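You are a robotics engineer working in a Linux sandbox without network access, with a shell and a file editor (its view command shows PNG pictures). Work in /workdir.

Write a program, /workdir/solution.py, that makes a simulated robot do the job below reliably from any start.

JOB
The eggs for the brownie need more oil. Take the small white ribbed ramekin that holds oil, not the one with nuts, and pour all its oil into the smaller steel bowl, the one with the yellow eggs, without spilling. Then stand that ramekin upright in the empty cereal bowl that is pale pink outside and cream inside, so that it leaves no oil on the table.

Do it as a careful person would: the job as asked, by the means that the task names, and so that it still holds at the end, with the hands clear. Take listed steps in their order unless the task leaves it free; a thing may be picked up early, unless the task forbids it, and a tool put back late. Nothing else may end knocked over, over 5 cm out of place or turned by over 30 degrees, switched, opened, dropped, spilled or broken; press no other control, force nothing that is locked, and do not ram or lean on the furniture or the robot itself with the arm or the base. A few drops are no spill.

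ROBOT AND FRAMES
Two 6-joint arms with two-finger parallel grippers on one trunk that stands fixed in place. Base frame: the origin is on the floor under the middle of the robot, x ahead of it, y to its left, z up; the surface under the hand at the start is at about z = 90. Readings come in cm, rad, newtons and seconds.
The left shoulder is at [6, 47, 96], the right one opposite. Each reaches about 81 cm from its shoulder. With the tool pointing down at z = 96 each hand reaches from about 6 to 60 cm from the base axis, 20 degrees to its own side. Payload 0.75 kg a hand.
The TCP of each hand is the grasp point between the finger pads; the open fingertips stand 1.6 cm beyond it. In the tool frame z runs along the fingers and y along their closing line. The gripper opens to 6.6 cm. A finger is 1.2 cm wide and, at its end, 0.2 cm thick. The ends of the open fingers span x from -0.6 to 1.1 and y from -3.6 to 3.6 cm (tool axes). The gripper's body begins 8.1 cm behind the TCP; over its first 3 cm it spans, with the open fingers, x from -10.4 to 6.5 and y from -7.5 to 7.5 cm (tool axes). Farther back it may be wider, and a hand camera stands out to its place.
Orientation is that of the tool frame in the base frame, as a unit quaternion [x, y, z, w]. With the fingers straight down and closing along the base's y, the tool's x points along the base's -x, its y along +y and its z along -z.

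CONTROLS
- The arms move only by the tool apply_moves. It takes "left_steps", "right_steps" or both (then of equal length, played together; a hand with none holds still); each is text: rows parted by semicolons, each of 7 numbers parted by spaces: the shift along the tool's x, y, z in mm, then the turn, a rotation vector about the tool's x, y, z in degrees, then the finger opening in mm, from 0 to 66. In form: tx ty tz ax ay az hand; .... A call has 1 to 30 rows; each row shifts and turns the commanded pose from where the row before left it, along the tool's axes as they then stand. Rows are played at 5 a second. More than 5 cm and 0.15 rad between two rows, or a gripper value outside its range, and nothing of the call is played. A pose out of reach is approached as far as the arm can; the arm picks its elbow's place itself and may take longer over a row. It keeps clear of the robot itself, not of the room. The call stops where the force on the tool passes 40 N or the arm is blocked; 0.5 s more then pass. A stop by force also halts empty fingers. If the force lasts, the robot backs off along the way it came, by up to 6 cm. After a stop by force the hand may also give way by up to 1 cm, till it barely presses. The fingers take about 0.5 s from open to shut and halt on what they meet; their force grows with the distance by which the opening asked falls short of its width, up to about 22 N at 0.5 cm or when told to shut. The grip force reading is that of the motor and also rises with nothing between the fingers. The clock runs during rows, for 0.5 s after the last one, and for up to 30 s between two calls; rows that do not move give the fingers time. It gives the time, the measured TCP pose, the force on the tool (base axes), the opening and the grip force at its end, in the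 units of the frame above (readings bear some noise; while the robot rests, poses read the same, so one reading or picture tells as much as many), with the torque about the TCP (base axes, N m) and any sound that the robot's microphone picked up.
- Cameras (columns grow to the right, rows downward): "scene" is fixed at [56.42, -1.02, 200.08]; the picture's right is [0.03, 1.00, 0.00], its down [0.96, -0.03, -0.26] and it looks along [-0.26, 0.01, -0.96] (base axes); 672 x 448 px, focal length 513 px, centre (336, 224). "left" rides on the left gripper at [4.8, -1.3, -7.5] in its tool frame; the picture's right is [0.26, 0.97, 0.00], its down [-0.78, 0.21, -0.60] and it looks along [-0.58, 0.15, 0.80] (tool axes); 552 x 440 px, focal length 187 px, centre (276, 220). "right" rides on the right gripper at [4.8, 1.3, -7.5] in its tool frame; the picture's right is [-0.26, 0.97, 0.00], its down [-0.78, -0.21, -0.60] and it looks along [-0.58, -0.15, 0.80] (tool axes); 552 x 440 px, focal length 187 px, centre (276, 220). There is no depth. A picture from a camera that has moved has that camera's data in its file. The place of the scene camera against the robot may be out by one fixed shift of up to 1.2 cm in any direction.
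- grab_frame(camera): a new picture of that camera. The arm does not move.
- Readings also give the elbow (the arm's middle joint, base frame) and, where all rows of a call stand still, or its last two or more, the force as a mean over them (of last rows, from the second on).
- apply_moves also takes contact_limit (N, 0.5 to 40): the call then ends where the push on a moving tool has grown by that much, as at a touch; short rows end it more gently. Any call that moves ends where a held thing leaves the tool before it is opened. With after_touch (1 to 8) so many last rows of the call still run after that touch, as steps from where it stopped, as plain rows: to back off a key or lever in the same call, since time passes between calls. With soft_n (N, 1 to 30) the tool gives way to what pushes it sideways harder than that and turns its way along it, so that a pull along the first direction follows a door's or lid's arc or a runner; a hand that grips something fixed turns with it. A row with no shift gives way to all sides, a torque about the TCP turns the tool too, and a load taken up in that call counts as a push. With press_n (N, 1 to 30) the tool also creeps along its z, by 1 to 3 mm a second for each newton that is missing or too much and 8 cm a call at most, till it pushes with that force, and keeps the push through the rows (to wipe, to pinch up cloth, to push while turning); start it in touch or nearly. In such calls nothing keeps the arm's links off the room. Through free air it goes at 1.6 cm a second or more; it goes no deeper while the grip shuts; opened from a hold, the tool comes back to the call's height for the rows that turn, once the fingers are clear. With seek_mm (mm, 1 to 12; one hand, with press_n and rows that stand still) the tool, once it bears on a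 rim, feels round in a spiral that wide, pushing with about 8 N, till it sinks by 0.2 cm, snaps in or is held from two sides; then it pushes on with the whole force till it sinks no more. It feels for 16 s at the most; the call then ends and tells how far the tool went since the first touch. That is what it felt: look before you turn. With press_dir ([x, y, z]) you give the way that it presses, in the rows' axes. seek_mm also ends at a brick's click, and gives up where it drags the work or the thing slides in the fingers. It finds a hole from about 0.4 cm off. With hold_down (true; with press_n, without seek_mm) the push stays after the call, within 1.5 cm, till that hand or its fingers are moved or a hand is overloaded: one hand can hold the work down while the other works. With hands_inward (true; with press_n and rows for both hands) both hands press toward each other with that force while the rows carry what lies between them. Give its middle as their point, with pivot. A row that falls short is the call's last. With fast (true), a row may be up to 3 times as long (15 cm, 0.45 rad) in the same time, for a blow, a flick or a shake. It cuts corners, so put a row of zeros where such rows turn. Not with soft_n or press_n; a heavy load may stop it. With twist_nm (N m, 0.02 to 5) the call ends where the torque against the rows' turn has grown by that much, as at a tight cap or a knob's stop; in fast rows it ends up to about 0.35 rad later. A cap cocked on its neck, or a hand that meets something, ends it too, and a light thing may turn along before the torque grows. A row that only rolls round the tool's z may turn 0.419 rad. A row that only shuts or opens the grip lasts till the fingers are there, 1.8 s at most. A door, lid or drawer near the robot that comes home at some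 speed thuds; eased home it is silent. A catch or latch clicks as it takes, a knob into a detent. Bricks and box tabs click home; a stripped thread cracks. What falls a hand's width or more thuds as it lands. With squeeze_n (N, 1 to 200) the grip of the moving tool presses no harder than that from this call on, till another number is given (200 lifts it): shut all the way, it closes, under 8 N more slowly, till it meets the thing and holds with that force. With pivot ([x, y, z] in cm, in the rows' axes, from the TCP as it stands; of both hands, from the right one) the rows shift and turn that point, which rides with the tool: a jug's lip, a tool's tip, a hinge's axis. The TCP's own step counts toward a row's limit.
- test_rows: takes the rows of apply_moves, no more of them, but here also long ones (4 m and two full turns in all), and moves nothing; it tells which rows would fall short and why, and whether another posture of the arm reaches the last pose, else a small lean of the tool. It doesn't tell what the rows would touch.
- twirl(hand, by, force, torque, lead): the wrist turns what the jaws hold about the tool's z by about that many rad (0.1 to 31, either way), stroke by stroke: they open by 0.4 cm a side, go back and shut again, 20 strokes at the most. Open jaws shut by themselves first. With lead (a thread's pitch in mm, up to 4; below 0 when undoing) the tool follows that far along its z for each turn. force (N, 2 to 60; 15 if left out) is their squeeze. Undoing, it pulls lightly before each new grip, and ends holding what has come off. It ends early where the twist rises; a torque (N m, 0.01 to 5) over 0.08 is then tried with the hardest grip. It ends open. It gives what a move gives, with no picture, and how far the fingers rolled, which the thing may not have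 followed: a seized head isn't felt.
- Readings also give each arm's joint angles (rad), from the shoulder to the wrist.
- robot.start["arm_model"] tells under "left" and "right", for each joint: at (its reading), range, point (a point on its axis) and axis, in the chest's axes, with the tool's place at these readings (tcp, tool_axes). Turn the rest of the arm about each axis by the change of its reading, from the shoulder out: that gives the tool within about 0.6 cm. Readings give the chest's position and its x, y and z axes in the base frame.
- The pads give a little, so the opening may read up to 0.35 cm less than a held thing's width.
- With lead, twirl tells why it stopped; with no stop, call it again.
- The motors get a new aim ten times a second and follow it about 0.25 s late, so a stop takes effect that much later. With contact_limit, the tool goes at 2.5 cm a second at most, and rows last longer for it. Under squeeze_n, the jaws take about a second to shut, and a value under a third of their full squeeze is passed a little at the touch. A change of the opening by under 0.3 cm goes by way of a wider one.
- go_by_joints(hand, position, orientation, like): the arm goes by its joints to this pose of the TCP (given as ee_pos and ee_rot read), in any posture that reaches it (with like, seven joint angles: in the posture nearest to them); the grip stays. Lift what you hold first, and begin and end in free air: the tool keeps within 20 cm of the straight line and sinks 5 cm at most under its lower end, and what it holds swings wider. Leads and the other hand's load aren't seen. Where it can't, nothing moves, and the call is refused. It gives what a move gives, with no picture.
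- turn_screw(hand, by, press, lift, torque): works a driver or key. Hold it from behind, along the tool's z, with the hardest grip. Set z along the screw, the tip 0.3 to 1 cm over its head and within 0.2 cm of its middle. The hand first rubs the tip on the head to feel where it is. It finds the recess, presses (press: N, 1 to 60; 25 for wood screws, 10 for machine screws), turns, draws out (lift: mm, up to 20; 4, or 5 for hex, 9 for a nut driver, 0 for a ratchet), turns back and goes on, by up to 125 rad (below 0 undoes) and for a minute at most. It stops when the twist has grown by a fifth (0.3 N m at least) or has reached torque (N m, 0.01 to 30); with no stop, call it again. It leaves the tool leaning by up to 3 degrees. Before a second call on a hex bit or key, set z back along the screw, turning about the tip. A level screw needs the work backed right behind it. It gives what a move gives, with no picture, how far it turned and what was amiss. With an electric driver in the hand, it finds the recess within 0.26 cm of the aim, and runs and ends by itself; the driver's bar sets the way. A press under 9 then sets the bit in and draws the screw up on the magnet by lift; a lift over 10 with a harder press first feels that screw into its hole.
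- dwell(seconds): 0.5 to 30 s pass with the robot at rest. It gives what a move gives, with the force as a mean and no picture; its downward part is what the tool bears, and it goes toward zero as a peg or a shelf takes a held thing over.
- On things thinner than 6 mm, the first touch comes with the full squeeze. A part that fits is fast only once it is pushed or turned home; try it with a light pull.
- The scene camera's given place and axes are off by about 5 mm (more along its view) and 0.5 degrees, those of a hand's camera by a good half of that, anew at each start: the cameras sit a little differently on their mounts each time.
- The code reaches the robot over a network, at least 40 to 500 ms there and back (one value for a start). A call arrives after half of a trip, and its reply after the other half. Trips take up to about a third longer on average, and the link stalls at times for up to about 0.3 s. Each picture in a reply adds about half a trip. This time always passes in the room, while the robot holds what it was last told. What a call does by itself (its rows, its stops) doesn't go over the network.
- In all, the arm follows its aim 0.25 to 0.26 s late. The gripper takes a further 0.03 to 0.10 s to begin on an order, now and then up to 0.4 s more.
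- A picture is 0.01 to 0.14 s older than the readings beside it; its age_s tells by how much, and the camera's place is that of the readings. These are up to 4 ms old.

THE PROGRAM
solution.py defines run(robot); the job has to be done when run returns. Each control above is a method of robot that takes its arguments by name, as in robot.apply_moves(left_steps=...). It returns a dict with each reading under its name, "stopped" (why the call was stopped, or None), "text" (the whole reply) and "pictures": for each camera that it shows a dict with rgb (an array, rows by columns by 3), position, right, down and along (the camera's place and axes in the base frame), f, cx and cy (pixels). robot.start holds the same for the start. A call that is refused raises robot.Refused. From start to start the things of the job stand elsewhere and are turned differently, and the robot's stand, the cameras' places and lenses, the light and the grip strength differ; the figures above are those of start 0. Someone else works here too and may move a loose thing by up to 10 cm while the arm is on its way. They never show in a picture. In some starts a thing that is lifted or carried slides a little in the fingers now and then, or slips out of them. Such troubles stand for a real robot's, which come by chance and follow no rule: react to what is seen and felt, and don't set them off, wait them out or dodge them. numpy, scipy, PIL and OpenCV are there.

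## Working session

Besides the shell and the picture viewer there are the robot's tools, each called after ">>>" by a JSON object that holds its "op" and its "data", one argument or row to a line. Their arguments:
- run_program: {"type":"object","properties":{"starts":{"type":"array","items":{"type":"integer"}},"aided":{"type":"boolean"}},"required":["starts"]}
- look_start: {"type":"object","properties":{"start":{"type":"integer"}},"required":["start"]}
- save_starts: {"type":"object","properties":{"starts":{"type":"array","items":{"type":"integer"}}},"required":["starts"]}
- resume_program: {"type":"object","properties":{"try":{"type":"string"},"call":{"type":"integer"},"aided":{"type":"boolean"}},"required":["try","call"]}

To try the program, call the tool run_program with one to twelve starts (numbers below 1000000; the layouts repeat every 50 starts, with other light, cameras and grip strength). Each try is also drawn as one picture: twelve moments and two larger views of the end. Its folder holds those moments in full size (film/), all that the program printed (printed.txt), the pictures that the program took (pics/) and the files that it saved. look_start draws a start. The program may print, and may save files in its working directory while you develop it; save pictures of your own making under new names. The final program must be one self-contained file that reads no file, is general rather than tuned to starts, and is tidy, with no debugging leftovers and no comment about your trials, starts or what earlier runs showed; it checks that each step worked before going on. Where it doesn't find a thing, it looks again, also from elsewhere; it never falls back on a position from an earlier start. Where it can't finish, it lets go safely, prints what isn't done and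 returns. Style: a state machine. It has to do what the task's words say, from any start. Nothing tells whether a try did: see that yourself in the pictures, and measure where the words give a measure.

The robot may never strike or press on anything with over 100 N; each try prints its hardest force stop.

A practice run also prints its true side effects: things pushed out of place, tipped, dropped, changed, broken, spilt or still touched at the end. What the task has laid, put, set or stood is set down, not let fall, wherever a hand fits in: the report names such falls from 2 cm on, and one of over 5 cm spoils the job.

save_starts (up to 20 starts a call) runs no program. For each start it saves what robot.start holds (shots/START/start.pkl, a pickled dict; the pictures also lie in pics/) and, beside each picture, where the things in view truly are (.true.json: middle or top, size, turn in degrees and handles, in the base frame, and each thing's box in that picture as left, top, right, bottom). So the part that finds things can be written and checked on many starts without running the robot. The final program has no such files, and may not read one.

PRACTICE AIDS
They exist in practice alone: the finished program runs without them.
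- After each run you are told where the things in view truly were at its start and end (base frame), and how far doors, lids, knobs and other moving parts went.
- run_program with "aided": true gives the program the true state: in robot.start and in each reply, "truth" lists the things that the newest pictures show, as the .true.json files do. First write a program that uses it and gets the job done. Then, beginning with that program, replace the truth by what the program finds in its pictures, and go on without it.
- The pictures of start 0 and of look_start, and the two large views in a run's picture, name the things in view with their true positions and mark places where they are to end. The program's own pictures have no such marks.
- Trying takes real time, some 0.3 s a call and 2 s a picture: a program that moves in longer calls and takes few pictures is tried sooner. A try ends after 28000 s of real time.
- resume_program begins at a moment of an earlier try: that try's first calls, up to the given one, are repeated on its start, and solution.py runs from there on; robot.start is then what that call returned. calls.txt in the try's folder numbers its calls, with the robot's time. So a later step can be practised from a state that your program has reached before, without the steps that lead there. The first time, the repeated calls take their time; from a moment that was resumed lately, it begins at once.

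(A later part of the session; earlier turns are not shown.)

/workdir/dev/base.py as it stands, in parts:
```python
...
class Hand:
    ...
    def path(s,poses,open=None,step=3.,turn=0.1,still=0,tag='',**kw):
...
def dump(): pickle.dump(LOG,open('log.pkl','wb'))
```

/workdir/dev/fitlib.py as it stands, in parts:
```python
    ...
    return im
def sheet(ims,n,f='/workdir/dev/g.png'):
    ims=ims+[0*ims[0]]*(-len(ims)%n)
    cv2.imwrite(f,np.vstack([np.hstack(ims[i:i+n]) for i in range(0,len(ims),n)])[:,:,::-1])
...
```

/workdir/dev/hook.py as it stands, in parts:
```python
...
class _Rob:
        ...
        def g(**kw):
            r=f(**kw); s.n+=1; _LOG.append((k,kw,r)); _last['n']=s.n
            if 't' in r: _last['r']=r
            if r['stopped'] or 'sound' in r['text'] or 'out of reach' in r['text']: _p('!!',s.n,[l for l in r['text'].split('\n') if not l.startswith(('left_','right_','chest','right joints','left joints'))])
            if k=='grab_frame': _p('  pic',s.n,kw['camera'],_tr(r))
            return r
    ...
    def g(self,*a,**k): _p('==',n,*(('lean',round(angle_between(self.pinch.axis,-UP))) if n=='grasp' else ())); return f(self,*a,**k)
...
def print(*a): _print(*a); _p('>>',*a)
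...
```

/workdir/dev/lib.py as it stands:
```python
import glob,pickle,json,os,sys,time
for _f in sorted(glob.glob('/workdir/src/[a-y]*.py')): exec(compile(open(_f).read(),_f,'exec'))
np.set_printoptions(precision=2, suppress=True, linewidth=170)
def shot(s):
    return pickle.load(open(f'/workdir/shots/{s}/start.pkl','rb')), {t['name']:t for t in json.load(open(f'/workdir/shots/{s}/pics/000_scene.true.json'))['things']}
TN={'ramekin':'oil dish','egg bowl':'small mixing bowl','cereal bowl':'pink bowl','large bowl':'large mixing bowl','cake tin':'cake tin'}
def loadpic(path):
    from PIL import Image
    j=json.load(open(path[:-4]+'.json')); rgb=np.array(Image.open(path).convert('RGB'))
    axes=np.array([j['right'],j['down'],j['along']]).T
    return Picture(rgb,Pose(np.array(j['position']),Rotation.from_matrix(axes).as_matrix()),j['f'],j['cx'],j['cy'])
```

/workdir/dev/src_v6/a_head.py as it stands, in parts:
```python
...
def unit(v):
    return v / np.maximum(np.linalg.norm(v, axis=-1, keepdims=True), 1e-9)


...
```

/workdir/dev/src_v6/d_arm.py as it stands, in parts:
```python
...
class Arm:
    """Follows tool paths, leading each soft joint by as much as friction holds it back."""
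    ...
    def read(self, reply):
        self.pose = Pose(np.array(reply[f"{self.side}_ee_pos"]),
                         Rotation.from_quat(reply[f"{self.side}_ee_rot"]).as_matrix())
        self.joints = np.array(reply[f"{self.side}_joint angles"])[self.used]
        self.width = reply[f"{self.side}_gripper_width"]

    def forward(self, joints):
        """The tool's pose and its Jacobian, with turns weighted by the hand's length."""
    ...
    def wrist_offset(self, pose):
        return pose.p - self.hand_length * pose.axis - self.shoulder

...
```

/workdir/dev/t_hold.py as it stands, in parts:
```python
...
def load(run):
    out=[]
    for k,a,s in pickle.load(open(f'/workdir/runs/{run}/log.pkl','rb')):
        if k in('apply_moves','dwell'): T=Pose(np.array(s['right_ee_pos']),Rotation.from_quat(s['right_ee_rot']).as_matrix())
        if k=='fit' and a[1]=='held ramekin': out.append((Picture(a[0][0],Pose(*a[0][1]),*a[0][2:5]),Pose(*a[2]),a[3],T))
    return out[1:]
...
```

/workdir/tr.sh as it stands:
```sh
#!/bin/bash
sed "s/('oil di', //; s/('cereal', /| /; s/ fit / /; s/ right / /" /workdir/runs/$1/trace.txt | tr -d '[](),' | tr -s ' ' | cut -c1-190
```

>>> {"op": "run_program", "data": {
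  "starts": [21,71,22,28],
  "aided": true
}}

```text
start 21: the program ran to its end; ended at 363 s after 190 calls; force stops 3, the hardest at 40 N; side effects: none; picture: runs/020_start21/film.png
truly, at the start (base frame, cm): oil dish middle [31.3, 18.7, 92.3], turned -90.0 degrees; small mixing bowl middle [48.2, 18.9, 95.0], turned 90.0 degrees; pink bowl top [58.4, -2.8, 90.7], turned -81.0 degrees; silicone spatula middle [41.5, -39.5, 90.6], turned -178.0 degrees; whisk middle [42.5, -49.0, 92.7], turned 168.0 degrees; fork middle [51.7, 17.1, 95.6], turned 170.0 degrees; cake tin middle [41.5, -23.5, 93.7], turned 90.0 degrees; wooden spoon middle [59.5, -44.5, 90.8], turned 93.0 degrees; serving tray middle [51.9, 32.2, 91.5], turned 90.0 degrees; large mixing bowl middle [52.2, 43.4, 96.1], turned 90.0 degrees; large hanging ring middle [63.2, 33.3, 99.2], turned to 33.0 degrees (shut 8.0, open 100.0)
truly, at the end (base frame, cm): oil dish middle [58.1, -2.0, 94.0], turned -87.0 degrees; small mixing bowl middle [48.2, 18.9, 95.0], turned 90.0 degrees; pink bowl top [57.9, -2.2, 90.7], turned -75.0 degrees; silicone spatula middle [41.5, -39.5, 90.6], turned -178.0 degrees; whisk middle [42.5, -49.0, 92.7], turned 168.0 degrees; large mixing bowl middle [52.2, 43.4, 96.1], turned 90.0 degrees; fork middle [57.1, 49.1, 97.9], turned -110.0 degrees; cake tin middle [41.5, -23.5, 93.7], turned 90.0 degrees; serving tray middle [51.9, 32.2, 91.5], turned 90.0 degrees; wooden spoon middle [59.5, -44.5, 90.8], turned 93.0 degrees; large hanging ring middle [63.1, 33.4, 99.0], turned to 39.7 degrees (shut 8.0, open 100.0); hazelnut dish middle [42.0, 79.5, 92.3], turned 90.0 degrees; fork middle [51.6, 17.3, 95.6], turned 170.0 degrees
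truly, parts that move: large hanging ring turns from 8 (shut) to 100 (open) degrees: 33 at the start, 33 to 39.7 on the way, 39.7 at the end; small hanging ring turns from 8 (shut) to 100 (open) degrees: 90 at the start, 90 to 90 on the way, 90 at the end
lift: stopped in row 5 (right hand): the held thing left the tool; the commanded pose is now the measured one
level: stopped in row 7 (right hand): the force on the tool passed its limit at 40 N (the readings are from after the stop); the commanded pose is now the measured one
level: stopped in row 3 (right hand): the force on the tool passed its limit at 40 N (the readings are from after the stop); the commanded pose is now the measured one
level: stopped in row 3 (right hand): the force on the tool passed its limit at 40 N (the readings are from after the stop); the commanded pose is now the measured one
grasp: stopped in row 2 (right hand): the held thing left the tool; the commanded pose is now the measured one

start 71: the program ran to its end; ended at 104 s after 50 calls; force stops 14, the hardest at 40 N; side effects: oil dish tipped; oil dish is still touched; picture: runs/020_start71/film.png
truly, at the start (base frame, cm): oil dish middle [31.3, 18.7, 92.3], turned -90.0 degrees; small mixing bowl middle [48.2, 18.9, 95.0], turned 90.0 degrees; pink bowl top [58.4, -2.8, 90.7], turned -81.0 degrees; silicone spatula middle [41.5, -39.5, 90.6], turned -178.0 degrees; whisk middle [42.5, -49.0, 92.7], turned 168.0 degrees; fork middle [51.7, 17.1, 95.6], turned 170.0 degrees; cake tin middle [41.5, -23.5, 93.7], turned 90.0 degrees; wooden spoon middle [59.5, -44.5, 90.8], turned 93.0 degrees; serving tray middle [51.9, 32.2, 91.5], turned 90.0 degrees; large mixing bowl middle [52.2, 43.4, 96.1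], turned 90.0 degrees
truly, at the end (base frame, cm): oil dish middle [44.4, 21.1, 99.6], turned -108.0 degrees; small mixing bowl middle [48.2, 18.8, 95.0], turned 89.0 degrees; pink bowl top [58.4, -2.8, 90.7], turned -81.0 degrees; fork middle [51.6, 17.0, 95.6], turned 169.0 degrees; serving tray middle [51.9, 32.2, 91.5], turned 90.0 degrees; large mixing bowl middle [52.2, 43.4, 96.1], turned 90.0 degrees; cereal bowl middle [58.4, -2.8, 93.1], turned -81.0 degrees; fork middle [57.3, 49.3, 98.0], turned -110.0 degrees; hazelnut dish middle [42.0, 79.5, 92.3], turned 90.0 degrees
truly, parts that move: small hanging ring turns from 8 (shut) to 100 (open) degrees: 90 at the start, 90 to 90 on the way, 90 at the end
level: stopped in row 9 (right hand): the force on the tool passed its limit at 40 N (the readings are from after the stop); the commanded pose is now the measured one
level: stopped in row 4 (right hand): the force on the tool passed its limit at 40 N (the readings are from after the stop); the commanded pose is now the measured one
level: stopped in row 3 (right hand): the force on the tool passed its limit at 40 N (the readings are from after the stop); the commanded pose is now the measured one
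level: stopped in row 6 (right hand): the force on the tool passed its limit at 40 N (the readings are from after the stop); the commanded pose is now the measured one
level: stopped in row 7 (right hand): the force on the tool passed its limit at 40 N (the readings are from after the stop); the commanded pose is now the measured one
level: stopped in row 4 (right hand): the force on the tool passed its limit at 40 N (the readings are from after the stop); the commanded pose is now the measured one
level: stopped in row 6 (right hand): the force on the tool passed its limit at 40 N (the readings are from after the stop); the commanded pose is now the measured one
level: stopped in row 4 (right hand): the force on the tool passed its limit at 40 N (the readings are from after the stop); the commanded pose is now the measured one
level: stopped in row 6 (right hand): the force on the tool passed its limit at 40 N (the readings are from after the stop); the commanded pose is now the measured one
level: stopped in row 6 (right hand): the force on the tool passed its limit at 40 N (the readings are from after the stop); the commanded pose is now the measured one
level: stopped in row 4 (right hand): the force on the tool passed its limit at 40 N (the readings are from after the stop); the commanded pose is now the measured one
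level: stopped in row 4 (right hand): the force on the tool passed its limit at 40 N (the readings are from after the stop); the commanded pose is now the measured one
level: stopped in row 3 (right hand): the force on the tool passed its limit at 40 N (the readings are from after the stop); the commanded pose is now the measured one
level: stopped in row 3 (right hand): the force on the tool passed its limit at 40 N (the readings are from after the stop); the commanded pose is now the measured one
Not done: the ramekin was not seen standing upright in the cereal bowl.

start 22: the program ran to its end; ended at 350 s after 161 calls; force stops 12, the hardest at 40 N; side effects: none; picture: runs/020_start22/film.png
truly, at the start (base frame, cm): oil dish middle [37.2, 6.0, 92.3], turned 90.0 degrees; small mixing bowl middle [53.2, 13.9, 95.0], turned 90.0 degrees; pink bowl top [45.5, -8.9, 90.7], turned 180.0 degrees; silicone spatula middle [46.5, -44.5, 90.6], turned -178.0 degrees; whisk middle [47.5, -54.0, 92.7], turned 168.0 degrees; cake tin middle [46.5, -28.5, 93.7], turned 90.0 degrees; fork middle [56.7, 12.1, 95.6], turned 170.0 degrees; cereal bowl middle [45.5, -8.9, 93.1], turned 180.0 degrees; wooden spoon middle [64.5, -49.5, 90.8], turned 93.0 degrees
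truly, at the end (base frame, cm): oil dish middle [37.8, 5.5, 92.3], turned 88.0 degrees; small mixing bowl middle [53.2, 13.9, 95.0], turned 90.0 degrees; pink bowl top [45.5, -8.9, 90.7], turned 180.0 degrees; silicone spatula middle [46.5, -44.5, 90.6], turned -178.0 degrees; whisk middle [47.5, -54.0, 92.7], turned 168.0 degrees; cake tin middle [46.5, -28.5, 93.7], turned 90.0 degrees; large mixing bowl middle [57.2, 38.4, 96.1], turned 90.0 degrees; fork middle [62.3, 44.4, 98.0], turned -111.0 degrees; hazelnut dish middle [47.0, 74.5, 92.3], turned 90.0 degrees; serving tray middle [56.9, 27.2, 91.5], turned 90.0 degrees; wooden spoon middle [64.5, -49.5, 90.8], turned 93.0 degrees; cocoa tin middle [39.0, 85.0, 96.3], turned 75.0 degrees
truly, parts that move: large hanging ring turns from 8 (shut) to 100 (open) degrees: 33 at the start, 33 to 33 on the way, 33 at the end; small hanging ring turns from 8 (shut) to 100 (open) degrees: 90 at the start, 90 to 90 on the way, 90 at the end
carry: stopped in row 10 (right hand): the force on the tool passed its limit at 40 N (the readings are from after the stop); the commanded pose is now the measured one
put_back: stopped in row 3 (right hand): the force on the tool passed its limit at 40 N (the readings are from after the stop); the commanded pose is now the measured one
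put_back: stopped in row 3 (right hand): the force on the tool passed its limit at 40 N (the readings are from after the stop); the commanded pose is now the measured one
put_back: stopped in row 4 (right hand): the force on the tool passed its limit at 40 N (the readings are from after the stop); the commanded pose is now the measured one
carry: stopped in row 10 (right hand): the force on the tool passed its limit at 40 N (the readings are from after the stop); the commanded pose is now the measured one
put_back: stopped in row 3 (right hand): the force on the tool passed its limit at 40 N (the readings are from after the stop); the commanded pose is now the measured one
carry: stopped in row 10 (right hand): the force on the tool passed its limit at 40 N (the readings are from after the stop); the commanded pose is now the measured one
put_back: stopped in row 2 (right hand): the force on the tool passed its limit at 40 N (the readings are from after the stop); the commanded pose is now the measured one
grasp: stopped in row 2 (right hand): the held thing left the tool; the commanded pose is now the measured one
carry: stopped in row 10 (right hand): the force on the tool passed its limit at 40 N (the readings are from after the stop); the commanded pose is now the measured one
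put_back: stopped in row 2 (right hand): the force on the tool passed its limit at 40 N (the readings are from after the stop); the commanded pose is now the measured one
put_back: stopped in row 9 (right hand): the force on the tool passed its limit at 40 N (the readings are from after the stop); the commanded pose is now the measured one
put_back: stopped in row 4 (right hand): the force on the tool passed its limit at 40 N (the readings are from after the stop); the commanded pose is now the measured one
Not done: the oil has not all been poured into the egg bowl.
Not done: the ramekin was not seen standing upright in the cereal bowl.

start 28: the program ran to its end; ended at 102 s after 46 calls; force stops 0; side effects: none; picture: runs/020_start28/film.png
truly, at the start (base frame, cm): oil dish middle [32.2, -4.0, 92.3], turned 90.0 degrees; small mixing bowl middle [48.2, 3.9, 95.0], turned 90.0 degrees; pink bowl top [39.7, -17.9, 90.7], turned -167.0 degrees; cereal bowl middle [39.7, -17.9, 93.1], turned -167.0 degrees; lid middle [34.0, 75.0, 102.0], turned 75.0 degrees; hazelnut dish middle [42.0, 64.5, 92.3], turned 90.0 degrees; small hanging ring middle [40.3, 10.1, 96.5], turned to 90.0 degrees (shut 8.0, open 100.0); fork middle [57.3, 34.4, 98.0], turned -111.0 degrees; cocoa tin middle [34.0, 75.0, 96.3], turned 75.0 degrees; large mixing bowl middle [52.2, 28.4, 96.1], turned 90.0 degrees; fork middle [51.7, 2.1, 95.6], turned 170.0 degrees; cake tin middle [41.5, -38.5, 93.7], turned 90.0 degrees; lid middle [35.0, 87.0, 106.7], turned 90.0 degrees
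truly, at the end (base frame, cm): oil dish middle [39.1, -17.7, 94.0], turned 69.0 degrees; small mixing bowl middle [48.2, 3.9, 95.0], turned 90.0 degrees; pink bowl top [39.1, -17.7, 90.7], turned -171.0 degrees; silicone spatula middle [41.5, -54.5, 90.6], turned -178.0 degrees; cake tin middle [41.5, -38.5, 93.7], turned 90.0 degrees; lid middle [34.0, 75.0, 102.0], turned 75.0 degrees; whisk middle [42.5, -64.0, 92.7], turned 168.0 degrees; hazelnut dish middle [42.0, 64.5, 92.3], turned 90.0 degrees; fork middle [57.3, 34.3, 98.0], turned -110.0 degrees; cocoa tin middle [34.0, 75.0, 96.3], turned 75.0 degrees; large mixing bowl middle [52.2, 28.4, 96.1], turned 90.0 degrees; cereal bowl middle [39.1, -17.7, 93.1], turned -171.0 degrees; wooden spoon middle [59.5, -59.5, 90.8], turned 93.0 degrees; lid middle [35.0, 87.0, 106.7], turned 90.0 degrees; small hanging ring middle [40.3, 10.1, 96.5], turned to 90.0 degrees (shut 8.0, open 100.0)
truly, parts that move: small hanging ring turns from 8 (shut) to 100 (open) degrees: 90 at the start, 90 to 90 on the way, 90 at the end
```

```bash
cd /workdir && ./tr.sh 020_start22 | sed -n 1,62p | cut -c1-150; echo ======; ./tr.sh 020_start71 | sed -n 1,75p | cut -c1-150
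```

```text
== survey
 mv 1 l t 3.6 30. 47. 118. err -0.03 0.32 0.21 F -0. -1. 6. w 6.61 el 1.49 lead -34 0 -9 9
== withdraw
 pic 3 scene 37.2 6.0 92.3 0
 find egg 53.6 14.4
 find full 37.6 6.4
 find cere 45.6 -8.4
== approach
 mv 5 r t 13.3 31.8 4.7 101.9 err -0.05 0.05 -0.05 F 1. 5. 8. w 6.61 el 1.57 lead -34 -1 -9 9
 pic 6 scene 37.2 6.0 92.3 0 | 45.5 -8.9 93.1 0
 find full 37.6 6.4
 pic 7 37.2 6.0 92.3 0 | 45.5 -8.9 93.1 0
 fing 31.94 4.97 101.94 d 0.2 0.19 0.09 ax 22.4 37. sc 0.84
 full 37.29 6.35 94.58 d -0.31 -0.05 -0.02 ax -2.7 -1. sc 0.64
 mv 8 r t 18.8 33.7 8.7 98.3 err 0.13 -0.17 -0.1 F -7. -18. -0. w 6.61 el 1.46 lead -34 0 -11 9
 pic 9 scene 37.2 6.0 92.3 0 | 45.5 -8.9 93.1 0
 find full 37.6 6.4
 pic 10 37.2 6.0 92.3 0 | 45.5 -8.9 93.1 0
 full 37.14 6.3 94.67 d -0.15 -0.06 0.09 ax -2. -0.4 sc 0.61
== grasp lean 49
 mv 12 r t 23.2 33.6 8.6 97.1 err 0.05 -0.1 -0.25 F 0. 5. 7. w 2.98 el 1.47 lead -34 -1 -11 4
 mv 13 r t 25.6 33.7 8.7 94.2 err 0.13 -0.03 0. F 2. 4. 8. w 2.98 el 1.50 lead -34 -1 -11 4
 mv 14 r t 27.2 33.7 8.7 93.9 err -0.02 0.05 -0.14 F 1. 5. 6. w 2.98 el 1.50 lead -34 -4 -11 5
== lift
 mv 18 r t 33.2 33.8 8.7 96.2 err 0.02 0.04 -0.01 F 0. -1. -12. w 0.91 el 1.46 lead -35 -4 -6 5
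 pic 19 37.2 6.2 94.5 6 | 45.5 -8.9 93.1 0
 held 37.07 6.39 96.8 d -0.08 0.02 -0.19 ax -0.7 -5.6 sc 0.56 hold 0.28 4.02 -0.8 9.8 -3.8
 mv 20 r t 37.8 33.8 8.8 107. err -0.1 0.1 0.04 F -0. -1. -14. w 0.91 el 1.22 lead -37 -4 -5 5
== carry
 pic 21 37.0 6.4 105.4 6 | 45.5 -8.9 93.1 0
 held 36.94 6.59 107.6 d -0.02 0.11 -0.05 ax -1.6 -4.5 sc 0.61 hold 0.21 3.97 -0.64 10.4 -2.3
!! 22 't: 42.1' 'stops so far: 1 the hardest at 40 N' 'stopped in row 10 right hand: the force on the tool passed its limit at 40 N the readings are f
 mv 22 r t 42.1 41.7 11.2 107.5 err -0.26 0.08 -0.09 F -9. -15. -8. w 0.91 el 0.55 lead -37 -4 -5 5
>> carry: stopped in row 10 right hand: the force on the tool passed its limit at 40 N the readings are from after the stop; the commanded pose is now
== recover
== put_back
!! 23 't: 43.2' 'stops so far: 2 the hardest at 40 N' 'stopped in row 3 right hand: the force on the tool passed its limit at 40 N the readings are fr
 mv 23 r t 43.2 37.8 5.5 118.6 err 3.32 5.7 -10.17 F 1. 0. 2. w 0.9 el 0.56 lead -37 -4 -5 5
>> put_back: stopped in row 3 right hand: the force on the tool passed its limit at 40 N the readings are from after the stop; the commanded pose is n
== recover
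== put_back
!! 24 't: 44.3' 'stops so far: 3 the hardest at 40 N' 'stopped in row 3 right hand: the force on the tool passed its limit at 40 N the readings are fr
 mv 24 r t 44.3 37.4 5.5 119.2 err 3.4 5.69 -10.19 F 4. 6. 6. w 0.9 el 0.58 lead -37 -4 -5 5
>> put_back: stopped in row 3 right hand: the force on the tool passed its limit at 40 N the readings are from after the stop; the commanded pose is n
== recover
== put_back
!! 25 't: 45.6' 'stops so far: 4 the hardest at 40 N' 'stopped in row 4 right hand: the force on the tool passed its limit at 40 N the readings are fr
 mv 25 r t 45.6 37.3 5.7 119.2 err 2.91 4.99 -7.87 F 3. 6. 6. w 0.9 el 0.58 lead -37 -4 -5 5
>> put_back: stopped in row 4 right hand: the force on the tool passed its limit at 40 N the readings are from after the stop; the commanded pose is n
== recover
== put_back
 mv 26 r t 48.7 36.6 5. 121.3 err -0.3 0.12 0.74 F 10. 16. 4. w 0.9 el 0.59 lead -28 -4 -5 5
 mv 27 r t 51.7 38.3 7.7 111.2 err -0.25 0.27 0.09 F 11. 18. 8. w 0.9 el 0.95 lead -28 -4 -5 6
 mv 28 r t 54.9 32.1 5.9 100.9 err 0.11 0.05 0.5 F 3. 4. 6. w 0.9 el 1.50 lead -28 0 -5 7
 mv 29 r t 57.7 33.7 8.5 96.9 err 0.14 -0.06 0.07 F -9. -19. -2. w 0.9 el 1.41 lead -28 1 -7 7
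 mv 30 r t 59.8 33.8 8.5 95.1 err 0.21 -0.07 -0.01 F 3. 4. 5. w 0.9 el 1.43 lead -28 -1 -7 11
 mv 31 r t 62.0 33.9 8.5 93.9 err -0.16 0.15 0.1 F -0. 4. 4. w 0.9 el 1.45 lead -28 -1 -7 11
 pic 32 37.1 6.0 92.5 2 | 45.5 -8.9 93.1 0
 pic 34 37.1 6.1 92.3 0 | 45.5 -8.9 93.1 0
 mv 35 r t 67.7 33.7 8.6 99.5 err -0.07 0.11 -0.82 F -1. -1. -10. w 1.38 el 1.35 lead -28 -1 -7 11
== recover
 mv 36 r t 71.1 33.6 8.8 104.2 err -0.07 0.1 -0.75 F -2. -3. -11. w 1.38 el 1.22 lead -28 -1 -7 11
======
== survey
 mv 1 l t 3.4 30. 47. 118. err -0.34 0.28 0.43 F 11. -1. 12. w 6.58 el 1.49 lead -34 0 -9 9
== withdraw
 pic 3 scene 31.3 18.7 92.3 0
 find cere 59. -3.2
 find egg 49.2 18.6
 find full 32.2 18.4
== approach
 mv 5 r t 14.2 26.7 15.9 101.9 err -0.15 -0.13 -0.58 F 1. 4. 7. w 6.6 el 1.11 lead -34 2 -10 9
 pic 6 scene 31.3 18.7 92.3 0 | 58.4 -2.8 93.1 0
 find full 32.4 18.4
 pic 7 31.3 18.7 92.3 0 | 58.4 -2.8 93.1 0
 fing 26.64 15.63 101.48 d 0.08 -0.1 0.16 ax 16.5 39.7 sc 0.80
 full 31.14 18.83 94.87 d -1.06 0.43 0.27 ax -0.7 -1.7 sc 0.63
 mv 8 r t 19.6 27.4 20.5 98.7 err -0.06 -0.07 -0.66 F -8. -25. -2. w 6.6 el 0.84 lead -34 -3 -10 9
 mv 9 r t 21.3 27.4 20.5 98.7 err 0.06 0.2 0.12 F 7. 26. 3. w 6.6 el 0.82 lead -40 -3 0 9
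 pic 10 scene 31.3 18.7 92.3 0 | 58.4 -2.8 93.1 0
 find full 32.4 18.2
 pic 11 31.3 18.7 92.3 0 | 58.4 -2.8 93.1 0
 full 31.05 18.79 94.87 d -0.1 -0.03 0.01 ax -0.6 -1.2 sc 0.66
== grasp lean 49
 mv 13 r t 26.2 27.3 20.6 97.4 err -0.17 -0.17 -0.48 F 0. 0. 5. w 3.02 el 0.87 lead -40 -1 -4 -1
 mv 14 r t 27.9 27.3 20.6 97.4 err -0.04 -0.11 -0.44 F -8. -28. -2. w 3.02 el 0.86 lead -40 -5 -5 -1
 mv 15 r t 29.6 27.3 20.6 97.4 err -0.13 -0.03 -0.66 F 2. 2. -7. w 3.02 el 0.87 lead -42 -5 -13 -1
 mv 16 r t 31.8 27.3 20.6 94.5 err -0.04 0.02 0.07 F 2. 4. 5. w 3.02 el 0.91 lead -42 -5 -13 -1
 mv 17 r t 33.5 27.3 20.6 94.2 err 0.16 -0.06 0.01 F 0. 5. 5. w 3.02 el 0.92 lead -42 -4 -13 0
== lift
 mv 21 r t 39.8 27.7 20.6 96.6 err 0.01 0.07 -0.14 F -0. -0. -11. w 0.62 el 0.87 lead -43 -4 -14 0
 pic 22 31.6 19.1 94.5 8 | 58.4 -2.8 93.1 0
 held 31.31 18.83 97.05 d -0.11 0.12 -0.06 ax -3.1 -8.4 sc 0.65 hold 0.16 4. -0.68 6.9 -0.4
 mv 23 r t 44.7 26.7 17.2 107. err -0.24 0.03 0.12 F 0. 2. -12. w 0.62 el 0.88 lead -41 -4 -16 0
 mv 24 r t 46.5 26.3 16.2 109.2 err -0.21 0.08 -0. F 7. 22. -1. w 0.62 el 0.88 lead -40 -4 -16 0
 mv 25 r t 48.4 26.1 16.5 107. err -0.01 -0.01 0.36 F 4. 13. 5. w 0.62 el 0.94 lead -40 -4 -16 6
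== carry
 pic 26 29.9 14.9 105.4 8 | 58.4 -2.8 93.1 0
 held 29.66 14.66 107.96 d -0.01 0.03 -0.03 ax -2.8 -8.8 sc 0.58 hold 0.14 3.97 -0.65 6.9 -0.5
 mv 27 r t 52.6 36. 12.8 107.7 err -0.3 0.02 0.23 F -16. -29. -14. w 0.62 el 0.53 lead -40 2 -21 6
 pic 28 scene 39.4 11.0 106.1 1 | 58.4 -2.8 93.1 0
 find egg 49.2 18.6
== pour
 mv 29 r t 55.6 38.2 17.4 109.1 err 0.08 0.14 -0.41 F -10. -16. -5. w 0.62 el 0.51 lead -40 -6 -21 6
 pic 30 41.9 16.3 106.2 19 | 58.4 -2.8 93.1 0
 held 41.79 15.59 108.54 d -0.03 -0.04 0.02 ax 2.4 -19.8 sc 0.59 hold 0.17 3.96 -0.69 6.2 -0.4
 mv 32 r t 66.4 45.1 20.2 112. err 0.33 -0.26 0.81 F -2. -2. 1. w 0.61 el 0.51 lead -40 -6 -21 6
 pic 33 46.5 21.1 108.6 81 | 58.4 -2.8 93.1 0
 held 46.64 18.93 108.96 d 0.04 0.04 -0.14 ax 10.1 -55.8 sc 0.63 hold 0.13 4.1 -0.64 3.5 -0.4
 mv 34 r t 74.3 49. 15.2 112.8 err 0.32 -0.17 0.31 F 2. 4. 2. w 0.61 el 0.50 lead -40 -12 -21 9
== drain
 pic 36 47.1 17.5 110.6 122 | 58.4 -2.8 93.1 0
 held 47.7 15.93 109.18 d 0.04 0.03 -0.05 ax 23.3 -42.6 sc 0.70 hold 0.07 4.14 -0.64 3.9 -0.1
== level
!! 37 't: 83.8' 'stops so far: 1 the hardest at 40 N' 'stopped in row 9 right hand: the force on the tool passed its limit at 40 N the readings are fr
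 mv 37 r t 83.8 35.4 11.8 107.7 err 11.67 7.34 1.69 F -6. -6. 3. w 0.61 el 0.51 lead -40 -12 -21 9
>> level: stopped in row 9 right hand: the force on the tool passed its limit at 40 N the readings are from after the stop; the commanded pose is now 
== recover
== level
!! 38 't: 85.2' 'stops so far: 2 the hardest at 40 N' 'stopped in row 4 right hand: the force on the tool passed its limit at 40 N the readings are fr
 mv 38 r t 85.2 35.4 11.8 107.7 err 11.62 7.55 1.03 F -4. -5. 3. w 0.61 el 0.52 lead -40 -12 -21 9
>> level: stopped in row 4 right hand: the force on the tool passed its limit at 40 N the readings are from after the stop; the commanded pose is now 
== recover
== level
!! 39 't: 86.7' 'stops so far: 3 the hardest at 40 N' 'stopped in row 3 right hand: the force on the tool passed its limit at 40 N the readings are fr
 mv 39 r t 86.7 35.4 11.8 107.7 err 11.62 7.67 -1.12 F -3. -2. 2. w 0.61 el 0.58 lead -40 -12 -21 9
>> level: stopped in row 3 right hand: the force on the tool passed its limit at 40 N the readings are from after the stop; the commanded pose is now 
== recover
== level
!! 40 't: 88.4' 'stops so far: 4 the hardest at 40 N' 'stopped in row 6 right hand: the force on the tool passed its limit at 40 N the readings are fr
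 mv 40 r t 88.4 35.4 11.8 107.7 err 11.15 8.19 -1.05 F 1. 5. -3. w 0.61 el 0.57 lead -40 -12 -21 9
>> level: stopped in row 6 right hand: the force on the tool passed its limit at 40 N the readings are from after the stop; the commanded pose is now 
== recover
== level
!! 41 't: 90.5' 'stops so far: 5 the hardest at 40 N' 'stopped in row 7 right hand: the force on the tool passed its limit at 40 N the readings are fr
 mv 41 r t 90.5 35.4 11.8 107.7 err 9.67 9.02 1.06 F -1. -2. 2. w 0.61 el 0.52 lead -40 -12 -21 9
>> level: stopped in row 7 right hand: the force on the tool passed its limit at 40 N the readings are from after the stop; the commanded pose is now 
== recover
```

View /workdir/runs/020_start71/film.png

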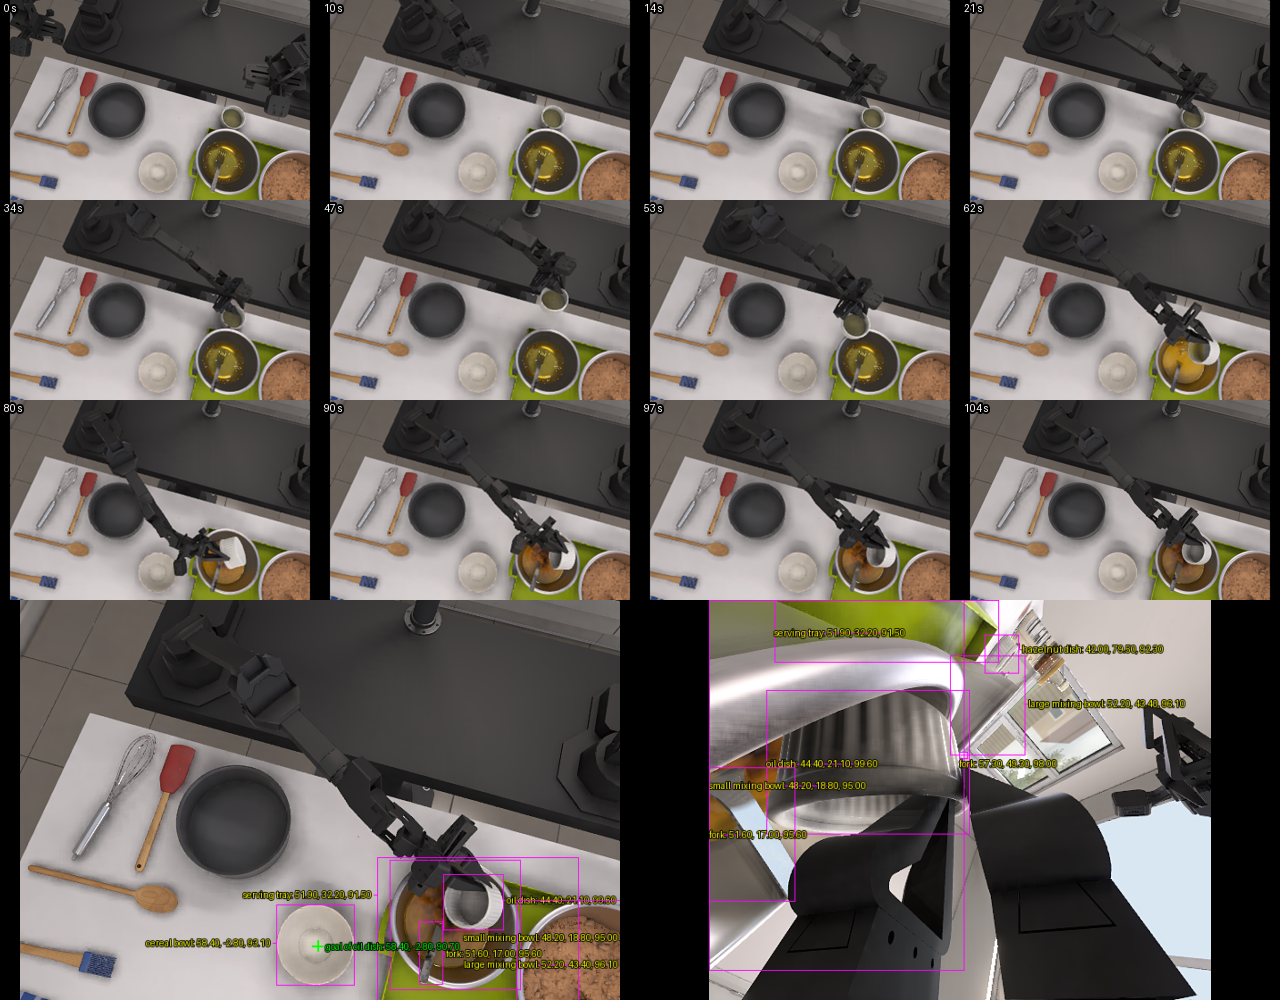

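```bash
cd /workdir && cat > dev/fr.py <<'E'
exec(open('/workdir/dev/lib.py').read())
rows=[]
for f in sorted(glob.glob('/workdir/runs/0[012]*/log.pkl')):
    try: L=pickle.load(open(f,'rb'))
    except Exception as e: continue
    if L[0][0]!='start' or 'arm_model' not in L[0][2]: continue
    class R: start=L[0][2]
    A=Arm(R,'right'); prev=A.joints
    for k,kw,r in L:
        if k!='apply_moves' or 'right_steps' not in kw: continue
        A.read(r); T,J=A.forward(A.joints); J=J.copy(); J[:3]/=100; J[3:]/=A.hand_length
        W=np.r_[r['right_force'],r['right_torque']]
        rows.append((f.split('/')[-2],A.joints.copy(),prev,W,J.T@W,bool(r['stopped'] and 'force' in r['stopped']),J,W[:3]@unit(A.wrist_offset(A.pose)),A.width)); prev=A.joints.copy()
pickle.dump(rows,open('/workdir/dev/fr.pkl','wb'))
print(len(rows))
E
python dev/fr.py; cat > dev/fr2.py <<'E'
import pickle,numpy as np
np.set_printoptions(precision=2,suppress=True,linewidth=200)
import matplotlib; matplotlib.use('Agg'); import matplotlib.pyplot as plt
rows=pickle.load(open('/workdir/dev/fr.pkl','rb'))
q=np.array([r[1] for r in rows]); tau=np.array([r[4] for r in rows]); st=np.array([r[5] for r in rows]); fr=np.array([r[7] for r in rows])
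fig,ax=plt.subplots(2,4,figsize=(16,8)); ax=ax.ravel()
for j in range(6): ax[j].plot(q[:,2],tau[:,j],'.',ms=2); ax[j].plot(q[st,2],tau[st,j],'r.'); ax[j].set_title(f'tau{j}')
ax[6].plot(q[:,2],fr,'.',ms=2); ax[6].plot(q[st,2],fr[st],'r.'); ax[6].set_title('radial F')
ax[7].plot(q[:,2],q[:,4],'.',ms=2); ax[7].plot(q[st,2],q[st,4],'r.'); ax[7].set_title('q4')
plt.tight_layout(); plt.savefig('/workdir/dev/g.png',dpi=80)
E
python dev/fr2.py 2>&1 | tail -3
```

```text
1897
    import matplotlib; matplotlib.use('Agg'); import matplotlib.pyplot as plt
    ^^^^^^^^^^^^^^^^^
ModuleNotFoundError: No module named 'matplotlib'
```

```bash
cd /workdir && cat > dev/plot.py <<'E'
import numpy as np,cv2
def panel(x,y,title,mark=None,w=400,h=380):
    im=np.full((h,w,3),255,np.uint8); x0,x1,y0,y1=x.min(),x.max(),y.min(),y.max()
    X=lambda v:int(40+(w-50)*(v-x0)/(x1-x0)); Y=lambda v:int(h-25-(h-50)*(v-y0)/(y1-y0))
    for v in np.linspace(x0,x1,6): cv2.line(im,(X(v),Y(y0)),(X(v),Y(y1)),(225,)*3); cv2.putText(im,'%.2f'%v,(X(v)-15,h-8),0,0.35,0)
    for v in np.linspace(y0,y1,7): cv2.line(im,(X(x0),Y(v)),(X(x1),Y(v)),(225,)*3); cv2.putText(im,'%.2f'%v,(0,Y(v)),0,0.35,0)
    for i,(a,b) in enumerate(zip(x,y)): cv2.circle(im,(X(a),Y(b)),1,(160,60,0),-1)
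    if mark is not None:
        for a,b in zip(x[mark],y[mark]): cv2.circle(im,(X(a),Y(b)),2,(0,0,255),-1)
    cv2.putText(im,title,(w//2-30,14),0,0.5,0); return im
def save(ps,n=4):
    while len(ps)%n: ps.append(np.full_like(ps[0],255))
    cv2.imwrite('/workdir/dev/g.png',np.vstack([np.hstack(ps[i:i+n]) for i in range(0,len(ps),n)]))
E
cat > dev/fr2.py <<'E'
import pickle,numpy as np
from plot import *
rows=pickle.load(open('/workdir/dev/fr.pkl','rb'))
q=np.array([r[1] for r in rows]); tau=np.array([r[4] for r in rows]); st=np.array([r[5] for r in rows]); fr=np.array([r[7] for r in rows])
save([panel(q[:,2],tau[:,j],f'tau{j}',st) for j in range(6)]+[panel(q[:,2],fr,'radial',st),panel(q[:,2],q[:,4],'q4',st)])
E
python dev/fr2.py
```

```text
(no output)
```

View /workdir/dev/g.png

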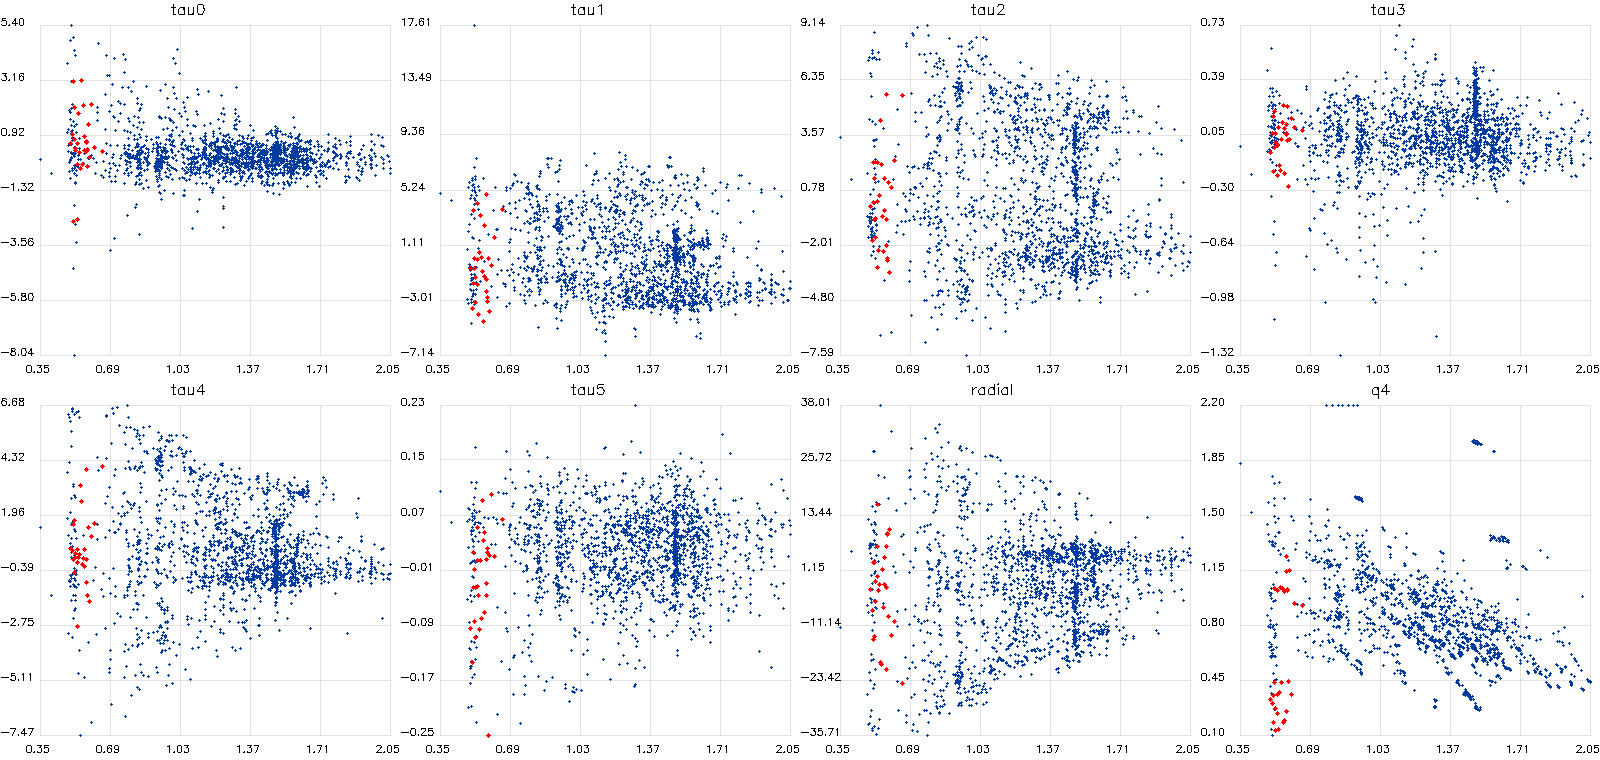

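```bash
cd /workdir && cat > dev/fr3.py <<'E'
exec(open('/workdir/dev/lib.py').read())
sys.path.insert(0,'/workdir/dev')
from plot import *
rows=pickle.load(open('/workdir/dev/fr.pkl','rb'))
class R: start=shot(0)[0]
A=Arm(R,'right')
q=np.array([r[1] for r in rows]); st=np.array([r[5] for r in rows]); w=np.array([r[8] for r in rows])
tau=[]
for r in rows:
    T,J=A.forward(r[1]); ax=(J[3:]/A.hand_length).T
    Jw=(J[:3].T-np.cross(ax,A.hand_length*T.axis))[:3]/100
    tau.append(Jw@r[3][:3])
tau=np.array(tau)
ld=w<1.05
save([panel(q[:,2],tau[:,j],f'tau{j}',ld) for j in range(3)]+[panel(q[:,2],tau[:,2]-tau[:,1]/2,'t2-t1/2',ld),panel(q[:,1],tau[:,1],'t1 v q1',ld),panel(tau[:,1].clip(-8,8),tau[:,2],'t2 v t1',q[:,2]<0.7)],3)
E
python dev/fr3.py
```

```text
(no output)
```

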